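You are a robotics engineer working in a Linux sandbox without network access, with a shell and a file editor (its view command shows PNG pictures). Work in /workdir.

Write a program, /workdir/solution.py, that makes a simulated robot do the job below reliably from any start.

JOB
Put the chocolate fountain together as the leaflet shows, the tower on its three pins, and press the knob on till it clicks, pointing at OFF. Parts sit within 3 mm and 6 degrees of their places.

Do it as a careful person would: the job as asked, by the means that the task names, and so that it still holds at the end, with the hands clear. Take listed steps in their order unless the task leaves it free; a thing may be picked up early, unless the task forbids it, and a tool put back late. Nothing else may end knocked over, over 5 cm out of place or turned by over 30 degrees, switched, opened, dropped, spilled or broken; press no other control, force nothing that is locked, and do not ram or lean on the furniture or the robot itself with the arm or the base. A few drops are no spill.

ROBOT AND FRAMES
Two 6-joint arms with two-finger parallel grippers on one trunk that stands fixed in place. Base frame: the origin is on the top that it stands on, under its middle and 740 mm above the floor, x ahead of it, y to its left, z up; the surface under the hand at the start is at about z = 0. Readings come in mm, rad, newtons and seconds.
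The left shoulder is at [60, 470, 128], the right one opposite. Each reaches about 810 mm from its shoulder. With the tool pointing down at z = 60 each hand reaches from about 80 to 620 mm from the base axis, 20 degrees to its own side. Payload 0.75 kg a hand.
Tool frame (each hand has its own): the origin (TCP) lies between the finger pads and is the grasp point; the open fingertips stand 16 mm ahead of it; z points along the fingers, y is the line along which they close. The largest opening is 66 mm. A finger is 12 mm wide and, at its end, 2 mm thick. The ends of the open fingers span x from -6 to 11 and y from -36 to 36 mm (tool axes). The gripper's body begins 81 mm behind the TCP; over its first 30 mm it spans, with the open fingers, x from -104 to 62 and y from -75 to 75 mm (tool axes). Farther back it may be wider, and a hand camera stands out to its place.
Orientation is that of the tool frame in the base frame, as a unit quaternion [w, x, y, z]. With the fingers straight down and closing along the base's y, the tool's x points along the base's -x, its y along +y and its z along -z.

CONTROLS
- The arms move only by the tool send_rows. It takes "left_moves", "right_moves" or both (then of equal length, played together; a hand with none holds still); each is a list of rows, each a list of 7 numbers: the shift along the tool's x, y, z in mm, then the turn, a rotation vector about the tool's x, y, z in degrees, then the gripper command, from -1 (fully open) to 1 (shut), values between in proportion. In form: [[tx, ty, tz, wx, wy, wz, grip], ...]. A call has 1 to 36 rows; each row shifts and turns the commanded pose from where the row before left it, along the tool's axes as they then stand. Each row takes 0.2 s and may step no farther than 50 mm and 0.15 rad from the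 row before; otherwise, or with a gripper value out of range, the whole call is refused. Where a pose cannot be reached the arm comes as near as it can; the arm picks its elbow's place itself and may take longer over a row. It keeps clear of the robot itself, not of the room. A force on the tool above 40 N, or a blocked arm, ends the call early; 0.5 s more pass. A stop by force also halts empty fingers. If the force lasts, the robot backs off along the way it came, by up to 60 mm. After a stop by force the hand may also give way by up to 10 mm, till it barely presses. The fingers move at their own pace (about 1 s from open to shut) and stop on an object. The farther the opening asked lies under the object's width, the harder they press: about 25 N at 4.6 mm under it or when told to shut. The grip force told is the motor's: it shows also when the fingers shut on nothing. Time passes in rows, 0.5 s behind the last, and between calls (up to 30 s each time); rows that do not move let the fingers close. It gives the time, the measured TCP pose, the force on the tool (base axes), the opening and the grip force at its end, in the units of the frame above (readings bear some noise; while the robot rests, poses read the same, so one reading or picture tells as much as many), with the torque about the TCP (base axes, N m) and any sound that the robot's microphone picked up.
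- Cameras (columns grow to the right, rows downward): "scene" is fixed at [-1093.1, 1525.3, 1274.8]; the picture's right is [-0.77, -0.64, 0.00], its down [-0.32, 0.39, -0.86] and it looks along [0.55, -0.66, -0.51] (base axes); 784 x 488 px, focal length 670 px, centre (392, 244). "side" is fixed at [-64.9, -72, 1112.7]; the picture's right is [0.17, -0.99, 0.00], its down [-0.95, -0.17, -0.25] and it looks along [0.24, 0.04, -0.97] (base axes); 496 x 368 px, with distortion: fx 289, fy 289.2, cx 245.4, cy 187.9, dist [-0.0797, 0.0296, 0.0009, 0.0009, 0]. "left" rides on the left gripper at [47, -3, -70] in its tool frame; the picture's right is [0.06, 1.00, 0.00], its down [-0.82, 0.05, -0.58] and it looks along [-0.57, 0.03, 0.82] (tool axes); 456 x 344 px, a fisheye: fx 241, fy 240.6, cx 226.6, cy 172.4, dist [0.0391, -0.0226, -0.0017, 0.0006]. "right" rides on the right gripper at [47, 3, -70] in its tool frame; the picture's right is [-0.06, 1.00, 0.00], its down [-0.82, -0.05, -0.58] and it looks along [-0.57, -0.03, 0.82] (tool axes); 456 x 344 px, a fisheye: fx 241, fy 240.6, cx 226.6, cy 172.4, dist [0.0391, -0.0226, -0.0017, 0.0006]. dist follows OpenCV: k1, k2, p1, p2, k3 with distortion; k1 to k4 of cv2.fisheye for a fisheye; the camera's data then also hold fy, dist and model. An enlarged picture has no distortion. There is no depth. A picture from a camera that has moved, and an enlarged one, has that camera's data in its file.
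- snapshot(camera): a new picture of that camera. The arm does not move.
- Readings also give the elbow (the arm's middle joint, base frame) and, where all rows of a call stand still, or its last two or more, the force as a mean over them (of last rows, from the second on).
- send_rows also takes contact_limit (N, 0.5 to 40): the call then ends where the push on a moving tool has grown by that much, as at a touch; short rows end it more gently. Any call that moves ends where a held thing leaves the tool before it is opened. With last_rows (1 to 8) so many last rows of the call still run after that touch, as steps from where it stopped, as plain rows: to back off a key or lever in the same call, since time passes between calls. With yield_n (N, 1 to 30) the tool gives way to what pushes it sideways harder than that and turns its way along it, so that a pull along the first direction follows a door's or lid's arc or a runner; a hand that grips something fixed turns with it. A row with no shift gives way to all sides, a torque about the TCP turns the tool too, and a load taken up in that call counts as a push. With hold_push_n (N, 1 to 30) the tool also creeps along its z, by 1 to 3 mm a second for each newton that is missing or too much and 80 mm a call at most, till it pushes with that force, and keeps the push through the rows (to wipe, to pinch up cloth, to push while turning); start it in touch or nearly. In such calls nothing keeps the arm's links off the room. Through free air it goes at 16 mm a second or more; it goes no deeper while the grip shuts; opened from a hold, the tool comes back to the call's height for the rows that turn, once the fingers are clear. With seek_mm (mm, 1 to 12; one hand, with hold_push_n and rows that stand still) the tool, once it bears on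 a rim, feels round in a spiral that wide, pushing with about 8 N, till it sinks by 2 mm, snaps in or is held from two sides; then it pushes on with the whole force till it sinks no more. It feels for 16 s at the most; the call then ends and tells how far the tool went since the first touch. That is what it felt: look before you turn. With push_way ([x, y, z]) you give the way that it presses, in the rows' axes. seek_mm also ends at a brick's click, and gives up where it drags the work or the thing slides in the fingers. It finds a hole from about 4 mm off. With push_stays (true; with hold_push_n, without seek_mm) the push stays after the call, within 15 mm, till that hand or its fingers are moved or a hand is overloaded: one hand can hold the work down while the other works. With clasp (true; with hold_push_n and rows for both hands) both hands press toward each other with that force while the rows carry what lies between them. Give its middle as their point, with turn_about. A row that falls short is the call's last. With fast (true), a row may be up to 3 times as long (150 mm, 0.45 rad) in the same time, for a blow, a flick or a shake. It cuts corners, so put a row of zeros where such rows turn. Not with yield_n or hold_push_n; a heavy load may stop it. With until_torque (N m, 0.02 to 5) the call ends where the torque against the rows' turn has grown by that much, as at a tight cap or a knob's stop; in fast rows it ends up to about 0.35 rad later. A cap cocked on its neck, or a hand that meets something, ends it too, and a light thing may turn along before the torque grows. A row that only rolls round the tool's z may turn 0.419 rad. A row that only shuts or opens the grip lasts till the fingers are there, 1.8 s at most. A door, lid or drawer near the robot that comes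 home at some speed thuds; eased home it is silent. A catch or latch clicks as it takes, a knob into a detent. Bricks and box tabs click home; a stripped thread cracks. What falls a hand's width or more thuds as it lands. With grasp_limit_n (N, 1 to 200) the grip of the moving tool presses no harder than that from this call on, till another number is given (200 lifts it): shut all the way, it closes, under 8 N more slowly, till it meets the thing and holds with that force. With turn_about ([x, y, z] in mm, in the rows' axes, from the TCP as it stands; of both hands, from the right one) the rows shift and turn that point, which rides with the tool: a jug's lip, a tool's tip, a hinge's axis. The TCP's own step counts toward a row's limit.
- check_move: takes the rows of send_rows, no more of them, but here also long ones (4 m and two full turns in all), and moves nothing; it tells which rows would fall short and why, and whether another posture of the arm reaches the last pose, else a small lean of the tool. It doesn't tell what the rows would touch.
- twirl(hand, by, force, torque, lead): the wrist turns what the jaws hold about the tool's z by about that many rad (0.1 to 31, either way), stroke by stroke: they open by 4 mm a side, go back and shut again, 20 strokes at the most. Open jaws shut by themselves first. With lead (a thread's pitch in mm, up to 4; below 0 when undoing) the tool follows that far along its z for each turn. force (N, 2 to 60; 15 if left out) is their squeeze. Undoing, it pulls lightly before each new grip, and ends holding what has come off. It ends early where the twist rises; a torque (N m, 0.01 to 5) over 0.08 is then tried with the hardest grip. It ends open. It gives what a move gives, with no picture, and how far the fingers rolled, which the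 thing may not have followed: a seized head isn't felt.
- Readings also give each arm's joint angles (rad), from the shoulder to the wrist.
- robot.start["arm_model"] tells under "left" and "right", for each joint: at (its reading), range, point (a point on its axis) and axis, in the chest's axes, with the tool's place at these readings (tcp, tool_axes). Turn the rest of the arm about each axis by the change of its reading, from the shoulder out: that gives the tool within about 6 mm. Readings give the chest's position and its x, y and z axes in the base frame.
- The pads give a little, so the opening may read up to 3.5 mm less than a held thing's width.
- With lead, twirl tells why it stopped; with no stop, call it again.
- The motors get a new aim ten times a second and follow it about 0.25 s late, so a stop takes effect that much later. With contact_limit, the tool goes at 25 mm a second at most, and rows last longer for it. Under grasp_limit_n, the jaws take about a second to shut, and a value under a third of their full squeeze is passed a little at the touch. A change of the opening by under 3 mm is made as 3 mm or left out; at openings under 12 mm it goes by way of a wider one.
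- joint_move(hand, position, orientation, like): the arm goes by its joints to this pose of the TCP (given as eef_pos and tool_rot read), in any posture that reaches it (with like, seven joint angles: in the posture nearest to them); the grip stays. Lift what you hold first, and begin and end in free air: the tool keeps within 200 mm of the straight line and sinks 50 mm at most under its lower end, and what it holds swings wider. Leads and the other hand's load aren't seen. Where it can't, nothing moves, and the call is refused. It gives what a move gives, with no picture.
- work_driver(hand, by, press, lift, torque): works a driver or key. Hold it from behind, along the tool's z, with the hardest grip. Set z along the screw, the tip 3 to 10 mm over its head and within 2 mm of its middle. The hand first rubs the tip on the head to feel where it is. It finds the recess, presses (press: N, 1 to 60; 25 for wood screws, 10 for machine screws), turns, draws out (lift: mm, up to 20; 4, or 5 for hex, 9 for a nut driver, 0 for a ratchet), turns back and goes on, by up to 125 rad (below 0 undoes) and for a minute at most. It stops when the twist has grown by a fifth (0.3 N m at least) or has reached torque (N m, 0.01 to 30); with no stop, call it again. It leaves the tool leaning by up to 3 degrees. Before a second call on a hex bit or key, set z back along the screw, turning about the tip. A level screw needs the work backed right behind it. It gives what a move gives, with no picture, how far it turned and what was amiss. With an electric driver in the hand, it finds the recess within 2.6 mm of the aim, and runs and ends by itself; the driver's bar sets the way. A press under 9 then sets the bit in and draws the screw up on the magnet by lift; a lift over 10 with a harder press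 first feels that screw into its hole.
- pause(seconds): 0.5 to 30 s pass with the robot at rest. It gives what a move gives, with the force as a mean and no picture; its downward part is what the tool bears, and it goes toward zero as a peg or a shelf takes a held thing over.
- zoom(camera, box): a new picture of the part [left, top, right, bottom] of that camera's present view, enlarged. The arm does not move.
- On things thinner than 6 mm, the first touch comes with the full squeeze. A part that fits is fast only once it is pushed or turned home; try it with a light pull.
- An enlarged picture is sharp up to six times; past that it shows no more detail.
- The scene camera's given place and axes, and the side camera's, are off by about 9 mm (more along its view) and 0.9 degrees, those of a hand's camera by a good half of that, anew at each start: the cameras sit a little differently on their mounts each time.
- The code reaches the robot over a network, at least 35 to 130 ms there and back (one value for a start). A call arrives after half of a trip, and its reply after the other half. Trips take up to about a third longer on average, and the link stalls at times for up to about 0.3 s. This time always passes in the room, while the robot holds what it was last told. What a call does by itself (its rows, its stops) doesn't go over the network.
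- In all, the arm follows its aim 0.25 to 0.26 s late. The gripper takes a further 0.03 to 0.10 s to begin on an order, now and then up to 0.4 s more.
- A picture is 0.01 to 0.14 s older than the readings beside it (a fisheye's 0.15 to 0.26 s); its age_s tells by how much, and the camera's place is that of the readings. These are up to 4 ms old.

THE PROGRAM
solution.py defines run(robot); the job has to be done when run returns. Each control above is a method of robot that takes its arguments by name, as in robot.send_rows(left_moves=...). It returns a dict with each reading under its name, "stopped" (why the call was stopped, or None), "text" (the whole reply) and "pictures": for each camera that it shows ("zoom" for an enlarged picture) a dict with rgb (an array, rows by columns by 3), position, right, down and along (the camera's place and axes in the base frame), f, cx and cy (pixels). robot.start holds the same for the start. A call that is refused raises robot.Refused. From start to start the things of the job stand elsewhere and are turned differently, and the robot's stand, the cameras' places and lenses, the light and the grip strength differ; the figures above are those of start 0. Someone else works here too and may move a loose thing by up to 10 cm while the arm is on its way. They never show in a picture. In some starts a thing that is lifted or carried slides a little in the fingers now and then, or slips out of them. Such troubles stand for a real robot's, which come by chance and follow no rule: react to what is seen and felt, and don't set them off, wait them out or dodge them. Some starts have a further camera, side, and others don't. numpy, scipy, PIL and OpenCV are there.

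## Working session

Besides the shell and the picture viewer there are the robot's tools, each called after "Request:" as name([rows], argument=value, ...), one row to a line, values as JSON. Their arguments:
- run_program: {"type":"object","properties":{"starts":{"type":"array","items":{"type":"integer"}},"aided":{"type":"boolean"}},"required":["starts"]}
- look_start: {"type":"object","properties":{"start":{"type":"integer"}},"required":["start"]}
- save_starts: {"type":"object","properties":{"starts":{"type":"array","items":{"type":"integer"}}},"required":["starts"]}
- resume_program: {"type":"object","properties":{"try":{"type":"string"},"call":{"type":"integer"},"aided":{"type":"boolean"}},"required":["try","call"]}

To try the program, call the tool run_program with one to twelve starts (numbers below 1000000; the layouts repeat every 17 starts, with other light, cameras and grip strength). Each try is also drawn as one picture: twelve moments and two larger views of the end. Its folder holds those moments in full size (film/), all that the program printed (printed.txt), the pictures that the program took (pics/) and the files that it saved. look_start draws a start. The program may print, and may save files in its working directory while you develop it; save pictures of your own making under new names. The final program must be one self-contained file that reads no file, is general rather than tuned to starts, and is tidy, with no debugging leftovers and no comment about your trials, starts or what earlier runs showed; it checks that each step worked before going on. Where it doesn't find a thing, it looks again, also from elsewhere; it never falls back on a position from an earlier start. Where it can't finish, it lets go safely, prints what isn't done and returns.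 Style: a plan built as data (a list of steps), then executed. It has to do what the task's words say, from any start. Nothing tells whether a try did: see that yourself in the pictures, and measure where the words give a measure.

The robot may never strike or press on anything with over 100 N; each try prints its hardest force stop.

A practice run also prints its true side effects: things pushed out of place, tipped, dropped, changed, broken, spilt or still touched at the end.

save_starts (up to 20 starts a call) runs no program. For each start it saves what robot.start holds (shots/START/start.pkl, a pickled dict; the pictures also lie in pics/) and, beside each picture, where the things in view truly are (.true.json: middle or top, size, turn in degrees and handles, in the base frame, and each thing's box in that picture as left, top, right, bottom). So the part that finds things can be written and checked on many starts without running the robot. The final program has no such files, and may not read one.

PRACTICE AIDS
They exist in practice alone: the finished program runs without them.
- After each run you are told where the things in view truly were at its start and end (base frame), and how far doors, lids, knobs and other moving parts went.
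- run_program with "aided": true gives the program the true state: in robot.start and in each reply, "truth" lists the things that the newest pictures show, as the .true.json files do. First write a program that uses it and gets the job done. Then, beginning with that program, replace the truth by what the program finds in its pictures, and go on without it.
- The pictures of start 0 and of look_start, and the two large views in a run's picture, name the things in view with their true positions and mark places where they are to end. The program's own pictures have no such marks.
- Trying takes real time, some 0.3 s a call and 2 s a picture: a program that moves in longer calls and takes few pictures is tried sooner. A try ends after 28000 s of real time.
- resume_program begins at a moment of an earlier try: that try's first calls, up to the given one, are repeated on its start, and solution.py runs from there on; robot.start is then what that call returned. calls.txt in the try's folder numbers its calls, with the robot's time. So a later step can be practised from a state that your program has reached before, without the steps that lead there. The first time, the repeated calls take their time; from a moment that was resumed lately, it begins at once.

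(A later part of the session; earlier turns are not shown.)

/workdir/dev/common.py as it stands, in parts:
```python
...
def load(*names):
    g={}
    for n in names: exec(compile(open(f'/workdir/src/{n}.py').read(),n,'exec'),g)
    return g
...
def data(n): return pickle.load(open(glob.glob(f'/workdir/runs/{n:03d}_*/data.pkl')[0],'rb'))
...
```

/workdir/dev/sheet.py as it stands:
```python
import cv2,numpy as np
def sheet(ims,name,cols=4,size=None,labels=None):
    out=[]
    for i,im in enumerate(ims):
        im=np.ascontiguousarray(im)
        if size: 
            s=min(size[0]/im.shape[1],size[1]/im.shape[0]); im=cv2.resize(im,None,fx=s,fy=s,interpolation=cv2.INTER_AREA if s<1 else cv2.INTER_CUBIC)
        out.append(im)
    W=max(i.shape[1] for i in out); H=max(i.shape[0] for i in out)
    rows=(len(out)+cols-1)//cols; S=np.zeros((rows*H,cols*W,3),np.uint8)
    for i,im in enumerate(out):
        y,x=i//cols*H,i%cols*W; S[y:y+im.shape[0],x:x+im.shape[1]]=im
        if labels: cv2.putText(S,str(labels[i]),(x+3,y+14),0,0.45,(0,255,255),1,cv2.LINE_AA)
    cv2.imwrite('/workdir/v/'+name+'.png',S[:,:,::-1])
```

View /workdir/v/a.png

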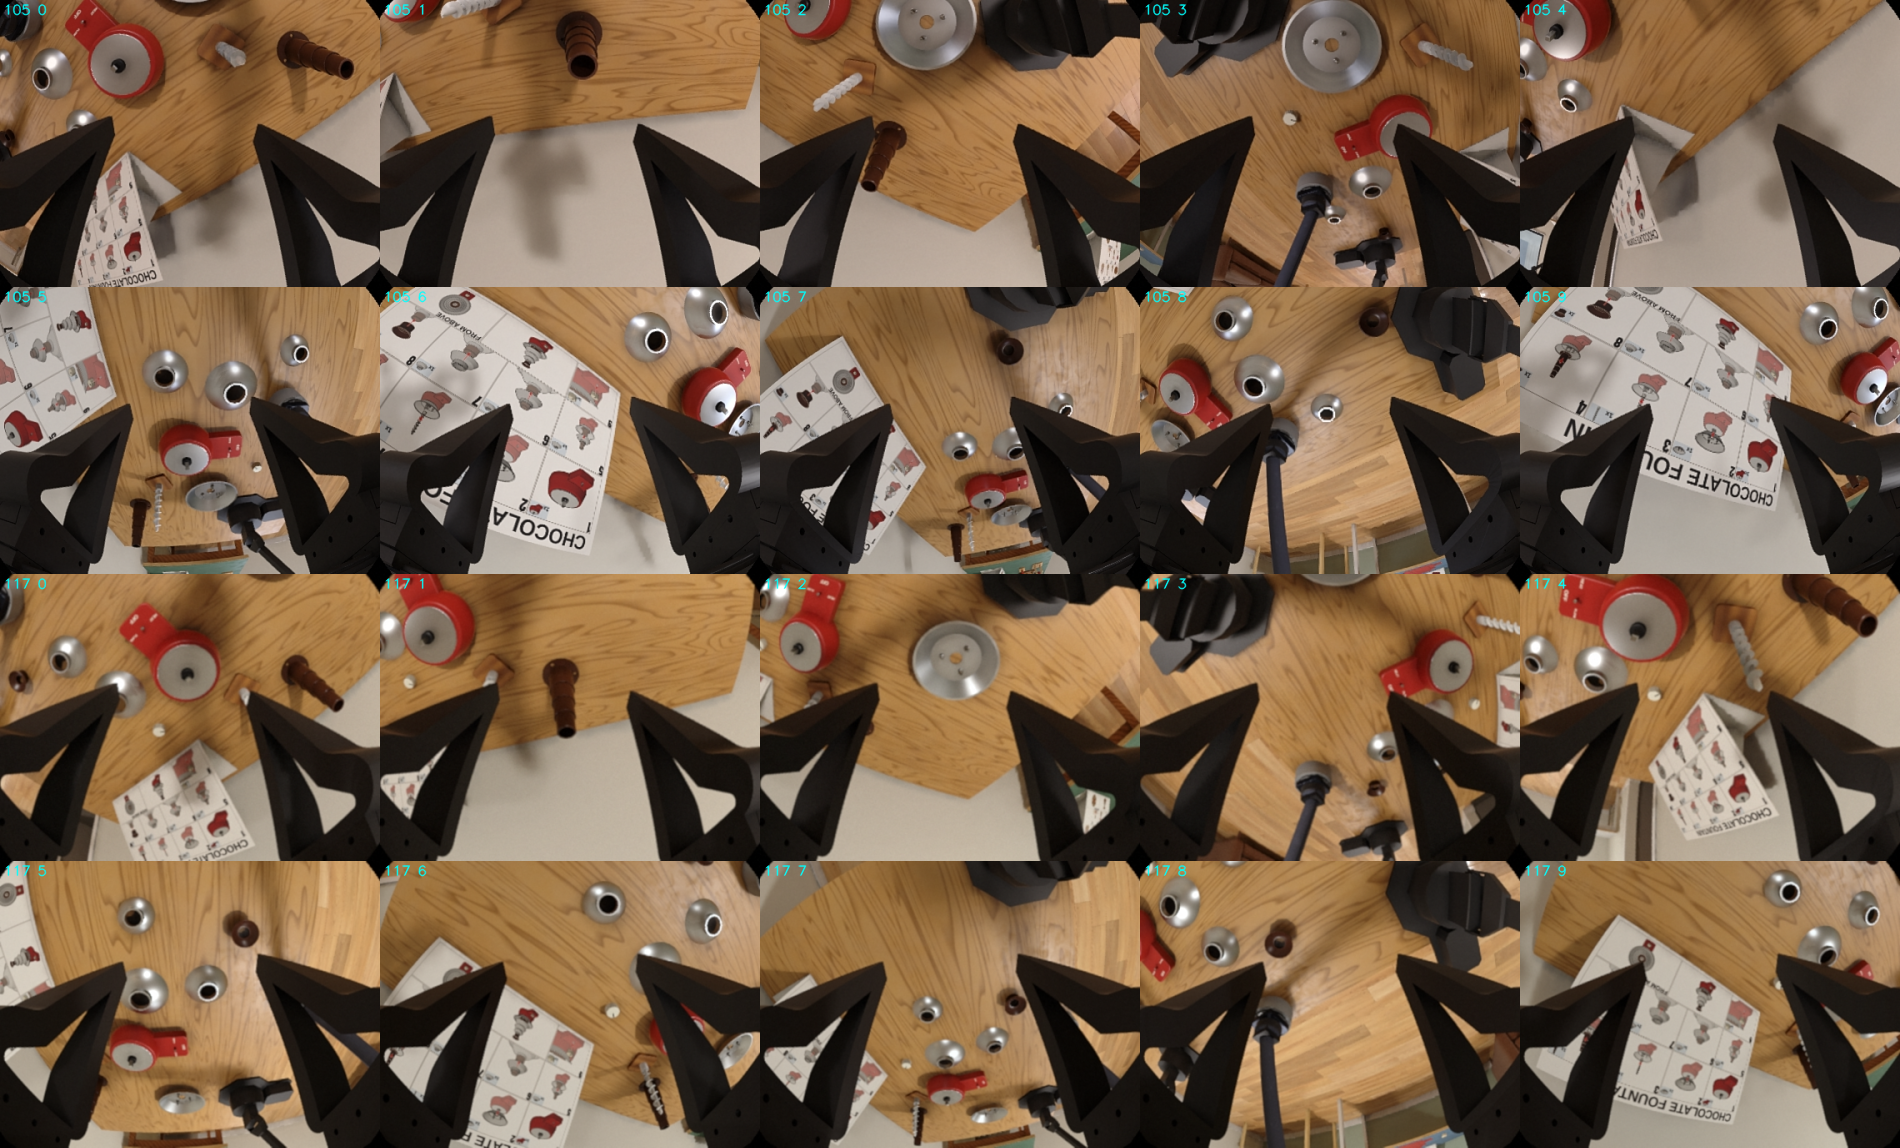

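```bash
cd /workdir/dev && cat > t11.py <<'EOF'
from common import *
def colours(rgb):
    logs = np.log(cv2.GaussianBlur(rgb.astype(np.float32), (0, 0), 1.0) + 8)
    features = np.dstack([logs[..., 0] - logs[..., 1], logs[..., 1] - logs[..., 2], logs[..., 0]])
    red,yellow,light=features.transpose(2,0,1)
    woody = (red > 0.12) & (red < 0.6) & (yellow > 0.4) & (light > 4)
    wood=np.median(features[woody],axis=0)
    red, yellow, light = (features / [wood[0],wood[1],1] - [0,0,wood[2]]).transpose(2,0,1)
    return wood,dict(pale=(yellow<0.45)&(red<0.62)&(light>-0.9), red=(red>2.6)&(light>-0.55), brown=(red>0.9)&(light<-0.55)&(yellow<0.95*red))
ims=[];lab=[]
for s,ii in ((102,(0,5)),(103,(3,8)),(105,(0,7)),(106,(1,5)),(110,(0,7)),(112,(3,8)),(116,(3,6)),(117,(4,5))):
    D=pickle.load(open(f'/workdir/runs/013_start{s}/data.pkl','rb'))
    for i in ii:
        rgb=D['pics'][i]['rgb']; wood,M=colours(rgb); print(s,i,wood)
        im=rgb.copy()
        for k,c in (('pale',(0,255,255)),('red',(255,0,255)),('brown',(0,255,0))): im[M[k]]=(0.5*im[M[k]]+0.5*np.array(c)).astype(np.uint8)
        ims.append(im); lab.append(f'{s} {i}')
sheet(ims,'a',4,labels=lab)
EOF
python t11.py | head -16 | tr '\n' ';'
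```

```text
102 0 [0.26 0.48 5.2 ];102 5 [0.3  0.48 5.31];103 3 [0.3  0.53 5.25];103 8 [0.29 0.49 5.53];105 0 [0.35 0.53 5.  ];105 7 [0.3  0.48 4.99];106 1 [0.3  0.56 5.05];106 5 [0.32 0.57 5.16];110 0 [0.32 0.57 5.02];110 7 [0.3  0.51 5.06];112 3 [0.27 0.53 4.98];112 8 [0.27 0.53 4.96];116 3 [0.31 0.56 5.11];116 6 [0.34 0.59 5.22];117 4 [0.31 0.56 5.14];117 5 [0.28 0.49 5.2 ];
```

View /workdir/v/a.png

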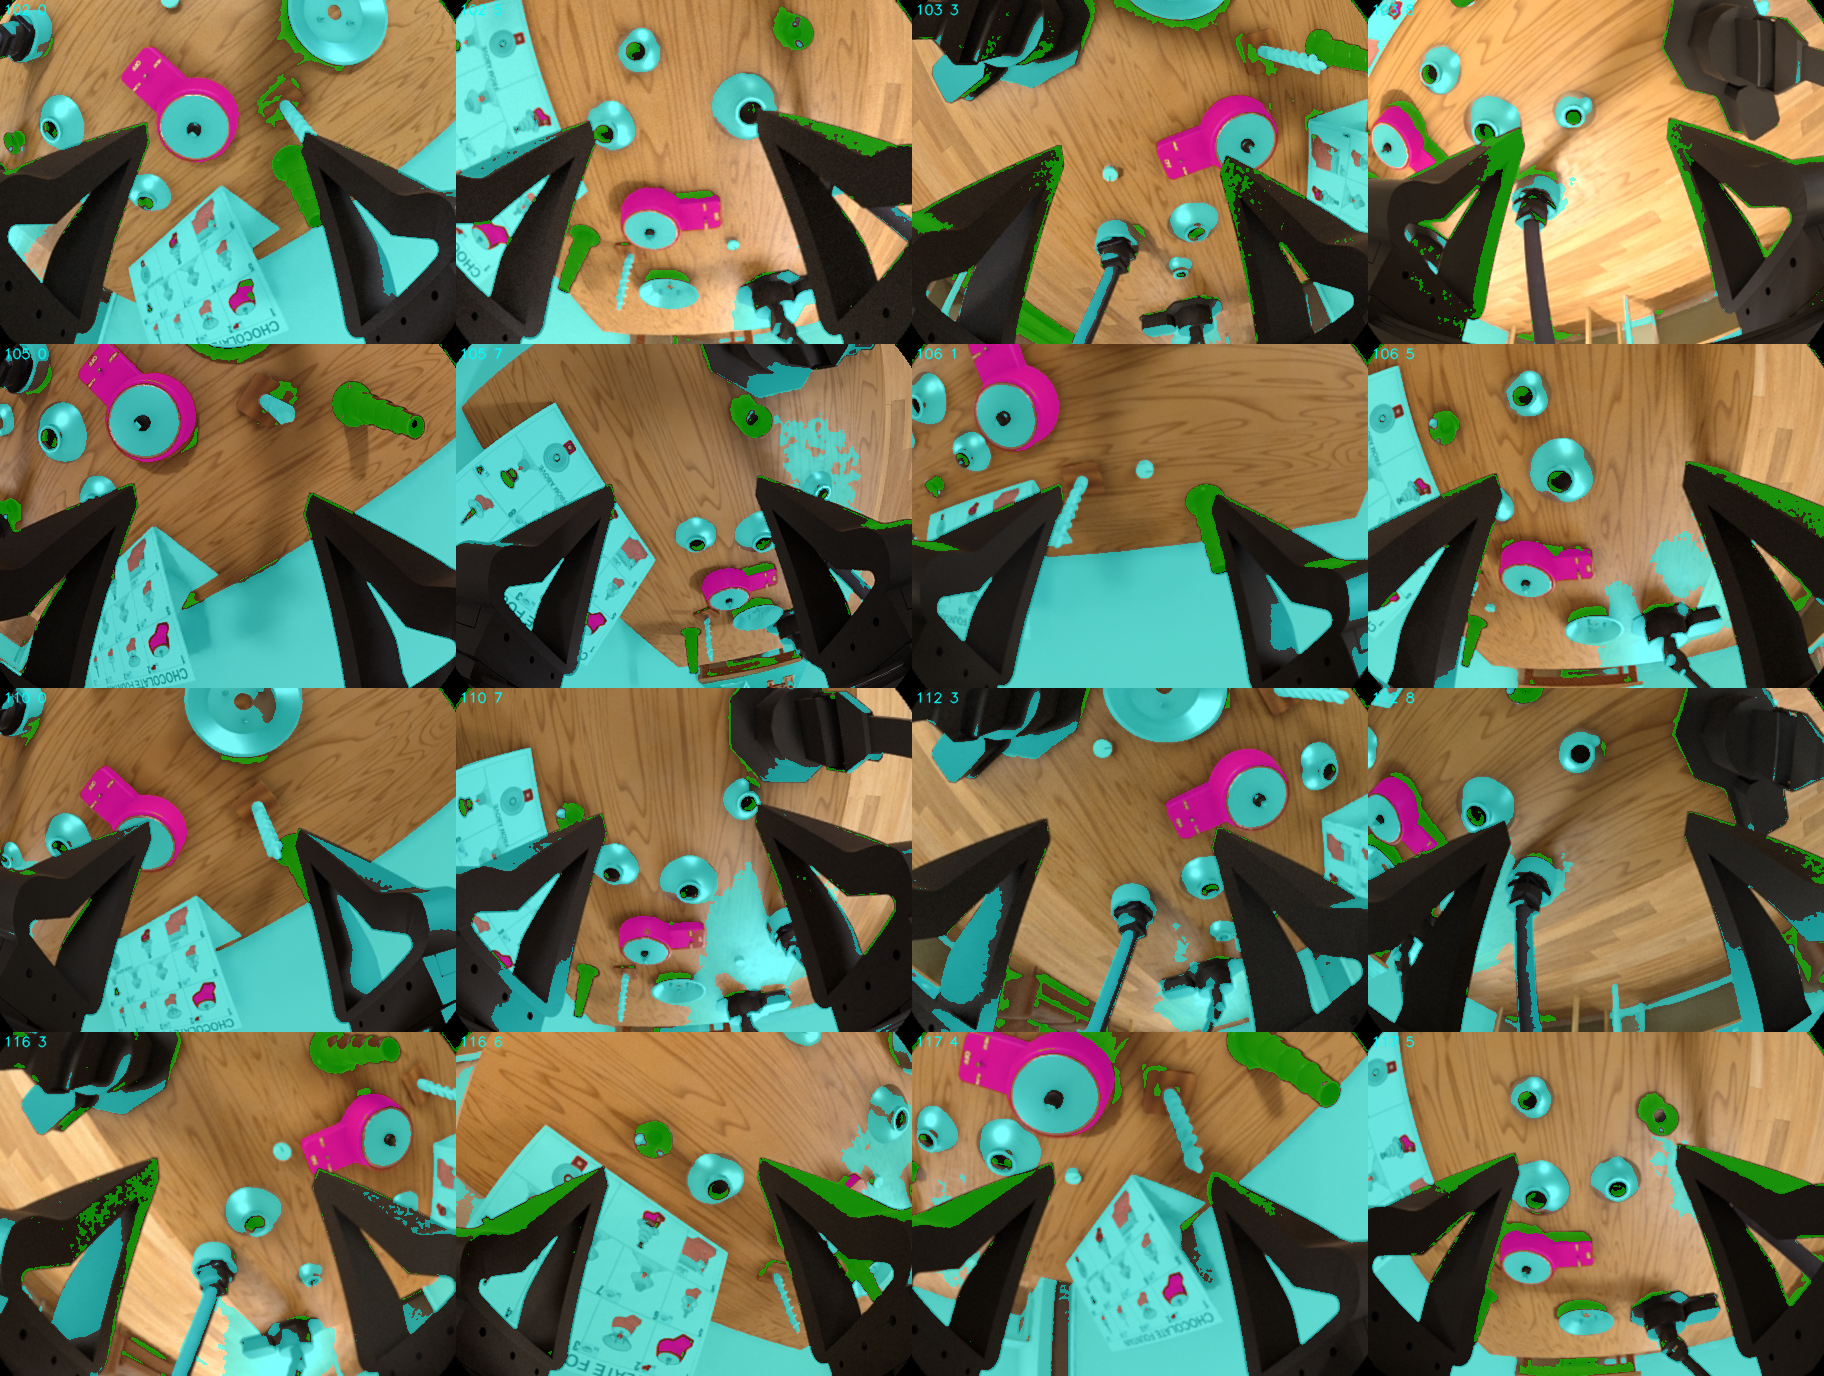

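```bash
cd /workdir && ls -la . src dev && cat build.py && wc -l src/*
```

```text
.:
total 96
drwxr-xr-x  9 agent agent  4096 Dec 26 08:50 .
drwxr-xr-x 22 root  root   4096 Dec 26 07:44 ..
-rw-r--r--  1 agent agent   234 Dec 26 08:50 build.py
drwxr-xr-x  3 agent agent  4096 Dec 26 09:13 dev
drwxr-xr-x  2 agent agent  4096 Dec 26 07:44 pics
drwxr-xr-x 24 agent agent  4096 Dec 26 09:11 runs
drwxr-xr-x 19 agent agent  4096 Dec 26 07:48 shots
-rw-r--r--  1 agent agent 49754 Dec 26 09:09 solution.py
drwxr-xr-x  2 agent agent  4096 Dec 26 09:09 src
drwxr-xr-x  3 agent agent  4096 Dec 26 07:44 start0
drwxr-xr-x  2 agent agent  4096 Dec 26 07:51 v

dev:
total 704
drwxr-xr-x 3 agent agent   4096 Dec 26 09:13 .
drwxr-xr-x 9 agent agent   4096 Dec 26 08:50 ..
drwxr-xr-x 2 agent agent   4096 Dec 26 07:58 __pycache__
-rw-r--r-- 1 agent agent 629749 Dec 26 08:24 armdata.pkl
-rw-r--r-- 1 agent agent   7149 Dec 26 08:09 calib.py
-rw-r--r-- 1 agent agent   1698 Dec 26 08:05 common.py
-rw-r--r-- 1 agent agent   2256 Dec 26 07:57 kin.py
-rw-r--r-- 1 agent agent   1028 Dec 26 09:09 mock.py
-rw-r--r-- 1 agent agent    927 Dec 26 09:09 p1.py
-rw-r--r-- 1 agent agent   3355 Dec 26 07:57 rig.py
-rw-r--r-- 1 agent agent    733 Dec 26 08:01 sheet.py
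-rw-r--r-- 1 agent agent    759 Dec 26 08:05 t1.py
-rw-r--r-- 1 agent agent   1166 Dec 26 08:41 t10.py
-rw-r--r-- 1 agent agent   1127 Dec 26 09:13 t11.py
-rw-r--r-- 1 agent agent   1708 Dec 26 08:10 t2.py
-rw-r--r-- 1 agent agent   1417 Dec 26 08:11 t3.py
-rw-r--r-- 1 agent agent   2593 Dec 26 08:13 t4.py
-rw-r--r-- 1 agent agent   2006 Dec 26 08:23 t5.py
-rw-r--r-- 1 agent agent    568 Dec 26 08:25 t6.py
-rw-r--r-- 1 agent agent   2133 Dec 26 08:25 t7.py
-rw-r--r-- 1 agent agent    421 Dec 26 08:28 t8.py
-rw-r--r-- 1 agent agent   1075 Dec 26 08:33 t9.py

src:
total 72
drwxr-xr-x 2 agent agent  4096 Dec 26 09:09 .
drwxr-xr-x 9 agent agent  4096 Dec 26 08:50 ..
-rw-r--r-- 1 agent agent  2618 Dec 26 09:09 a_geometry.py
-rw-r--r-- 1 agent agent  8786 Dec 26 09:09 b_shapes.py
-rw-r--r-- 1 agent agent  4863 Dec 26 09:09 c_parts.py
-rw-r--r-- 1 agent agent 10514 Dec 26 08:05 d_pictures.py
-rw-r--r-- 1 agent agent  3853 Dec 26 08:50 e_arm.py
-rw-r--r-- 1 agent agent  4804 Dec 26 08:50 f_world.py
-rw-r--r-- 1 agent agent  6860 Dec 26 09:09 g_motion.py
-rw-r--r-- 1 agent agent  6513 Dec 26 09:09 h_planning.py
import glob,sys
parts=[open(f).read().strip('\n') for f in sorted(glob.glob('/workdir/src/[a-y]_*.py'))]
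extra=[open(f).read().strip('\n') for f in sys.argv[1:]]
open('/workdir/solution.py','w').write('\n\n\n'.join(parts+extra)+'\n')
  108 src/a_geometry.py
  171 src/b_shapes.py
   90 src/c_parts.py
  204 src/d_pictures.py
   72 src/e_arm.py
  102 src/f_world.py
  132 src/g_motion.py
  103 src/h_planning.py
  982 total
```

```bash
cd /workdir && cat src/a_geometry.py src/b_shapes.py src/c_parts.py
```

```text
from collections import namedtuple
from itertools import product

import cv2
import numpy as np
from scipy.linalg import block_diag
from scipy.spatial import ConvexHull
from scipy.spatial.distance import cdist
from scipy.spatial.transform import Rotation

# ----------------------------------------------------------------------------------------------
# Poses: 4 x 4 matrices, millimetres and radians
# ----------------------------------------------------------------------------------------------

UP = np.array([0.0, 0.0, 1.0])
norm = np.linalg.norm
inv = np.linalg.inv
rad = np.radians


def rot(vector):
    return cv2.Rodrigues(np.asarray(vector, float).reshape(3))[0]


def rotvec(matrix):
    return Rotation.from_matrix(matrix[:3, :3]).as_rotvec()


def rot_x(a):
    c, s = np.cos(a), np.sin(a)
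    return np.array([[1, 0, 0], [0, c, -s], [0, s, c]])


def rot_y(a):
    c, s = np.cos(a), np.sin(a)
    return np.array([[c, 0, s], [0, 1, 0], [-s, 0, c]])


def rot_z(a):
    c, s = np.cos(a), np.sin(a)
    return np.array([[c, -s, 0], [s, c, 0], [0, 0, 1]])


def frame(position=(0, 0, 0), axes=np.eye(3)):
    pose = np.eye(4)
    pose[:3, :3] = axes
    pose[:3, 3] = position
    return pose


def upright(position, yaw=0.0):
    return frame(position, rot_z(yaw))


def nudge(six):
    """The pose of a shift and a rotation vector."""
    return frame(six[:3], rot(six[3:]))


def six_of(pose):
    return np.concatenate([pose[:3, 3], rotvec(pose)])


def adjoint(pose):
    """Carries a small shift and turn from a pose's own frame into the outer one."""
    axes = pose[:3, :3]
    return np.block([[axes, np.cross(pose[:3, 3], axes.T).T], [np.zeros((3, 3)), axes]])


def spread_of(shift, turn):
    """A covariance from standard deviations in mm and degrees, one or three of each."""
    return np.diag(np.concatenate([np.ones(3) * shift, np.ones(3) * rad(turn)]) ** 2)


def apply(pose, points):
    return np.asarray(points, float) @ pose[:3, :3].T + pose[:3, 3]


def shifted(pose, shift):
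    return frame(pose[:3, 3] + shift, pose[:3, :3])


def unit(v):
    return v / (norm(v, axis=-1, keepdims=True) + 1e-12)


def wrap(angle, period=2 * np.pi):
    return (angle + period / 2) % period - period / 2


def heading(v):
    return np.arctan2(v[1], v[0])


def yaw_of(pose):
    return np.arctan2(pose[1, 0] - pose[0, 1], pose[0, 0] + pose[1, 1])


def lean_of(pose):
    return np.arccos(np.clip(pose[2, 2], -1, 1))


def polar(radius, angle, z=0.0):
    return np.array([radius * np.cos(angle), radius * np.sin(angle), z])


def around(count):
    return np.arange(count) * 2 * np.pi / count
# ----------------------------------------------------------------------------------------------
# Shapes: each tells its edges as seen from an eye, and which points it hides from that eye
# ----------------------------------------------------------------------------------------------


class Turned:
    """A solid of revolution. The profile runs counter-clockwise through (radius, height, sharp)."""

    def __init__(self, profile, at=(0, 0, 0)):
        self.at = np.array(at, float)
        self.a = np.array(profile, float)[:, :2]
        self.sharp = np.array(profile)[:, 2]
        self.b = np.roll(self.a, -1, axis=0)
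        self.length = norm(self.b - self.a, axis=1)
        self.along = (self.b - self.a) / self.length[:, None]
        self.out = np.column_stack([self.along[:, 1], -self.along[:, 0]])

    def edges(self, eye, step):
        """Points, their tangents and outward directions."""
        eye = eye - self.at
        reach, bearing = np.hypot(eye[0], eye[1]) + 1e-9, heading(eye)
        found = []
        for i, (r, z) in enumerate(self.a):
            before, after = self.out[i - 1], self.out[i]
            if r > 0 and self.sharp[i] >= 0:
                phi = np.linspace(0, 2 * np.pi, max(12, int(2 * np.pi * r / step)), endpoint=False)
                view = np.column_stack([reach * np.cos(phi - bearing) - r, np.full(len(phi), eye[2] - z)])
                front = [view @ n > 0 for n in (before, after)]
                phi = phi[front[0] | front[1] if self.sharp[i] else front[0] ^ front[1]]
                found.append((np.tile([r, z], (len(phi), 1)), phi, None, unit(before + after)))
            if after[0] > 0.05 and self.sharp[i] >= 0:
                cosine = (r - after[1] * (eye[2] - z) / after[0]) / reach
                count = int(self.length[i] / step + 0.5)
                if abs(cosine) < 1 and count:
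                    rz = self.a[i] + np.outer((np.arange(count) + 0.5) / count, self.b[i] - self.a[i])
                    for side in (-1, 1):
                        found.append((rz, np.full(count, bearing + side * np.arccos(cosine)), self.along[i], after))
        points, tangents, outward = [], [], []
        for rz, phi, along, out in found:
            radial = np.column_stack([np.cos(phi), np.sin(phi), 0 * phi])
            points.append(self.at + radial * rz[:, :1] + UP * rz[:, 1:])
            tangents.append(np.cross(UP, radial) if along is None else radial * along[0] + UP * along[1])
            outward.append(radial * out[0] + UP * out[1])
        return np.vstack(points), np.vstack(tangents), np.vstack(outward)

    def hides(self, eye, points):
        p = points - self.at
        d = unit(eye - points)
        far = norm(eye - points, axis=1)[:, None]
        nr, nz = self.out.T
        level = (self.out * self.a).sum(1)
        rest = level - nz * p[:, 2:]
        qa = nr ** 2 * (d[:, :2] ** 2).sum(1)[:, None] - (nz * d[:, 2:]) ** 2
        qb = nr ** 2 * (d[:, :2] * p[:, :2]).sum(1)[:, None] + rest * nz * d[:, 2:]
        qc = nr ** 2 * (p[:, :2] ** 2).sum(1)[:, None] - rest ** 2
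        root = np.sqrt(np.maximum(qb ** 2 - qa * qc, 0))
        qa = np.where(np.abs(qa) < 1e-12, 1e-12, qa)
        hidden = np.zeros(len(points), bool)
        for t in ((-qb - root) / qa, (-qb + root) / qa):
            r = np.hypot(p[:, :1] + t * d[:, :1], p[:, 1:2] + t * d[:, 1:2]) - self.a[:, 0]
            z = p[:, 2:] + t * d[:, 2:] - self.a[:, 1]
            s = r * self.along[:, 0] + z * self.along[:, 1]
            hidden |= ((t > 0.3) & (t < far) & (np.abs(r * nr + z * nz) < 1e-3) & (s >= 0) & (s <= self.length)).any(1)
        return hidden


class Block:
    """The convex hull of some corners; unless it is drawn, it only hides things."""

    def __init__(self, corners, drawn=True):
        self.corners = np.array(corners, float)
        hull = ConvexHull(self.corners)
        self.planes = np.unique(hull.equations.round(5), axis=0)
        self.middle = (self.corners.min(0) + self.corners.max(0)) / 2
        self.radius = norm(self.corners - self.middle, axis=1).max()
        self.lines = []
        for face, (simplex, neighbours) in enumerate(zip(hull.simplices, hull.neighbors)):
            for k, other in enumerate(neighbours):
                normals = hull.equations[[face, other], :3]
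                if drawn and other > face and normals[0] @ normals[1] < 0.999:
                    self.lines.append((*self.corners[np.delete(simplex, k)], normals))

    def edges(self, eye, step):
        found = [np.zeros((0, 9))]
        for a, b, normals in self.lines:
            front = normals @ (eye - a) > 0
            count = int(norm(b - a) / step + 0.5)
            if count and (front.any() if normals[0] @ normals[1] < 0.8 else front[0] != front[1]):
                points = a + np.outer((np.arange(count) + 0.5) / count, b - a)
                found.append(np.hstack([points, np.tile([*unit(b - a), *unit(normals.sum(0))], (count, 1))]))
        return np.hsplit(np.vstack(found), 3)

    def hides(self, eye, points):
        start = points @ self.planes[:, :3].T + self.planes[:, 3]
        rate = (self.planes[:, :3] @ eye + self.planes[:, 3]) - start
        t = -start / np.where(np.abs(rate) < 1e-9, 1e-9, rate)
        enter = np.where(rate < 0, t, 0).max(1).clip(0, None)
        leave = np.where(rate >= 0, t, 1).min(1).clip(None, 1)
        return leave - enter > 1e-3

    def distance(self, points):
        """At least how far the points lie outside."""
        distance = norm(points - self.middle, axis=1) - self.radius
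        near = distance < 100
        distance[near] = np.maximum(distance[near], (points[near] @ self.planes[:, :3].T + self.planes[:, 3]).max(1))
        return distance


class Line:
    """An edge along some points that belongs to no solid; seen only from the side it faces."""

    def __init__(self, points, faces=UP):
        self.points, self.faces = np.array(points, float), np.array(faces, float)

    def edges(self, eye, step):
        run = np.concatenate([[0], np.cumsum(norm(np.diff(self.points, axis=0), axis=1))])
        count = max(int(run[-1] / step), min(8, len(run)))
        at = (np.arange(count) + 0.5) / count * run[-1]
        k = np.searchsorted(run, at) - 1
        tangents = unit(self.points[k + 1] - self.points[k])
        points = self.points[k] + tangents * (at - run[k])[:, None]
        seen = (eye - points) @ self.faces >= 0
        return points[seen], tangents[seen], np.tile(self.faces, (seen.sum(), 1))

    def hides(self, eye, points):
        return np.zeros(len(points), bool)


class Flight:
    """The auger's thin screw blade, told by its upper outer edge."""

    def __init__(self, radius, pitch, turns, top, end_angle):
        self.radius, self.pitch, self.top, self.end_angle = radius, pitch, top, end_angle
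        self.bottom = top - turns * pitch
        rim = np.array([polar(radius, end_angle + (z - top) / pitch * 2 * np.pi, z)
                        for z in np.linspace(self.bottom, top, 36 * turns)])
        self.line = Line(np.vstack([rim, polar(0.45 * radius, end_angle, top)]), UP * 0)

    def edges(self, eye, step):
        points, tangents, _ = self.line.edges(eye, step)
        outward = unit(points * [1, 1, 0])
        far_side = (unit(eye - points) * outward).sum(1) < 0
        lower = np.where(far_side == (eye[2] > points[:, 2]), 0, 1.2)
        return points - np.outer(lower, UP), tangents, 4 * outward

    def hides(self, eye, points):
        d = unit(eye - points)
        slant = (d[:, :2] ** 2).sum(1) + 1e-6
        middle = -(points[:, :2] * d[:, :2]).sum(1) / slant
        half = np.sqrt(np.maximum(middle ** 2 - ((points[:, :2] ** 2).sum(1) - self.radius ** 2) / slant, 0))
        t = middle[:, None] + half[:, None] * np.linspace(-1, 1, 16)
        p = points[:, None] + t[:, :, None] * d[:, None]
        turns = (p[..., 2] - self.top) / self.pitch - (np.unwrap(np.arctan2(p[..., 1], p[..., 0])) - self.end_angle) / (2 * np.pi)
        inside = (t > 2) & (p[..., 2] > self.bottom) & (p[..., 2] < self.top)
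        return ((np.diff(np.floor(turns)) != 0) & inside[:, 1:] & inside[:, :-1]).any(1)


def circle(radius, centre, count=24):
    return np.array([polar(radius, a) for a in np.linspace(0, 2 * np.pi, count + 1)]) + centre


def box(x, y, z):
    return np.array([(a, b, c) for a in x for b in y for c in z], float)


def rounded(x, y, radius, z):
    """The closed outline of a rectangle with round corners."""
    corners = [(x[1] - radius, y[1] - radius), (x[0] + radius, y[1] - radius),
               (x[0] + radius, y[0] + radius), (x[1] - radius, y[0] + radius)]
    points = [polar(radius, (k + i / 4) * np.pi / 2) + (*c, z) for k, c in enumerate(corners) for i in range(5)]
    return np.array(points + points[:1])
# ----------------------------------------------------------------------------------------------
# The fountain's parts and the hand. A part's origin lies on its axis, at its foot.
# ----------------------------------------------------------------------------------------------

THIRDS = rad([0, 120, 240])
PIN_CIRCLE = 30.8
SHAFT = np.array([-112.3, 0.0, 0.0])


def tier(skirt, collar, height):
    neck = height - 11.7
    dome = [(skirt + (collar - skirt) * s, neck * s + 6 * s * (1 - s), 0) for s in (0.25, 0.5, 0.75)]
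    return [Turned([(skirt - 4, 0, -1), (skirt, 0, 1), *dome, (collar, neck, 1), (collar, height, 1),
                    (collar - 3.7, height, 1), (collar - 3.7, neck - 2, 1)])]


def slab(x, y, radius, bottom, top):
    return Block(np.vstack([rounded(x, y, radius, z) for z in (bottom, top - 0.5)]))


SHAPES = {
    "base": [
        Turned([(0, 4.7, 0), (69.7, 4.7, 0), (71.3, 9, 0), (72.1, 18, 0), (68.9, 33, 0), (64.6, 48, 0), (62.7, 56.4, 0),
                (60.7, 58.4, 0), (54.3, 58.4, -1), (54.3, 61.4, 1), (11.9, 61.4, 1), (11.9, 69.7, 1), (9.9, 71.8, 0),
                (0, 71.8, 0)]),
        Block(np.vstack([box((-4.55, 4.55), (-4.55, 4.55), (71.8, 88.5)), box((-3.6, 3.6), (-3.6, 3.6), (90,))])),
        slab((-145.8, -40), (-37.6, 37.6), 11.5, 5, 29.2),
        Turned([(0, 29.2, 0), (2.95, 29.2, 0), (2.95, 40.6, 1), (1.95, 41.6, 0), (0, 41.6, 0)], SHAFT)],
    "basin": [
        Turned([(13, 0, 0), (53.4, 0, 1), (86, 34, 1), (81, 34, 1), (53.3, 4.3, 1), (13, 4.3, 1)]),
        *(Turned([(0, 4.3, 0), (5.2, 4.3, 1), (5.2, 12, 1), (2.9, 12, 0), (2.9, 22.9, 0), (1.1, 26, 0), (0, 26, 0)],
                 polar(PIN_CIRCLE, a)) for a in THIRDS)],
    "stand": [slab((-35, 35), (-35, 35), 8.2, 0, 11.9)],
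    "auger": [
        Turned([(0, 0, 0), (10.9, 0, 1), (10.9, 21.5, 1), (4.45, 21.5, 0), (4.45, 156, 0), (2, 160, 0), (0, 160, 0)]),
        Flight(11, 20.77, 6, 148.5, rad(-90))],
    "tower": [
        Turned([(12.4, 0, 1), (40, 0, 1), (40, 4, 1), (24.45, 4, 0), (24.45, 62.4, 1), (21.45, 62.4, 0), (21.45, 100.3, 1),
                (18.45, 100.3, 0), (18.45, 134.3, 1), (15.35, 134.3, 0), (15.35, 166, 1), (12.4, 166, 1)]),
        *(Line(circle(3.6, polar(PIN_CIRCLE, a, 4))) for a in THIRDS)],
    "large tier": tier(62, 25.5, 38),
    "middle tier": tier(50, 22.5, 34),
    "small tier": tier(39, 19.5, 30),
    "crown": [
        Turned([(16, 0, 0), (19.5, 0, 1), (19.5, 14, 0), (29, 28, 1), (27.1, 28, 1), (11.9, 15.2, 1), (11.9, 12, -1),
                (16, 12, -1)])],
    "knob": [
        Turned([(0, 0, 0), (14.5, 0, 1), (14.1, 17, 1), (0, 17, 0)]),
        Line([(-12.8, 1.25, 17), (-1.6, 1.25, 17), (-1.6, -1.25, 17), (-12.8, -1.25, 17), (-12.8, 1.25, 17)])],
}

BOARD = np.array([(x, y, z) for x, z in ((0, 0), (134, 265)) for y in (-210, 210)], float)
SHAPES["leaflet"] = [Block(np.vstack([BOARD, BOARD + (1, 0, 0)]))]


def drum(*rings):
    return Block([polar(radius * 1.02, a, z) for radius, z in rings for a in around(16)], drawn=False)


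BULKS = {   # convex wrappings, for keeping clear
    "base": [drum((72, 0), (72, 20), (62, 61)), drum((12, 61), (12, 72), (6, 90)),
             Block(box((-146, -40), (-38, 38), (0, 29.2)), drawn=False)],
    "basin": [drum((53.4, 0), (70, 17), (86, 34))],
    "stand": [drum((45, 0), (45, 12))],
    "auger": [drum(*((11, z) for z in range(0, 151, 25)), (4, 160))],
    "tower": [drum((40, 0), (40, 4)), drum((24.5, 4), (24.5, 33), (24.5, 62), (21.5, 100), (18.5, 134), (15.4, 166))],
    "large tier": [drum((62, 0), (46, 15), (25.5, 27)), drum((25.5, 27), (25.5, 38))],
    "middle tier": [drum((50, 0), (38, 13), (22.5, 23)), drum((22.5, 23), (22.5, 34))],
    "small tier": [drum((39, 0), (30, 11), (19.5, 19)), drum((19.5, 19), (19.5, 30))],
    "crown": [drum((19.5, 0), (29, 28))],
    "knob": [drum((14.5, 0), (14.5, 17))],
    "leaflet": [Block(np.vstack([BOARD, box((193,), (-210, 210), (0, 265))]), drawn=False)],
}
ROBOT_BULKS = [(frame(), drum((60, 0), (60, 110), (35, 250))), (frame((-50, 0, 250)), drum((45, 0), (45, 900)))]
ARM_FOOT = [drum((110, -128), (110, -105)), drum((70, -105), (70, 0))]

TIP = np.array([4.8, 0.0, 16.0])    # between the fingers' ends, in the tool's frame


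def finger_shape(gap):
    """The fingers in the tool's frame: their wedges are drawn, their roots only hide things."""
    solids = []
    for side in (1, -1):
        def at(*offsets):
            return [side * (gap / 2 + offset) for offset in offsets]
        solids += [
            Block(np.vstack([box((-0.2, 9.8), at(-0.2, 0.8), (16,)), box((-15.6, 17.6), at(4, 20.1), (-26,))])),
            Block(np.vstack([box((-16, 18.3), at(3, 20.5), (-24,)), box((-29, 22), at(4, 24), (-45, -75))]), drawn=False),
            Block(np.vstack([box((18,), at(4, 22), (-32, -75)), box((31,), at(5, 25), (-44, -59))]), drawn=False)]
    return solids
```

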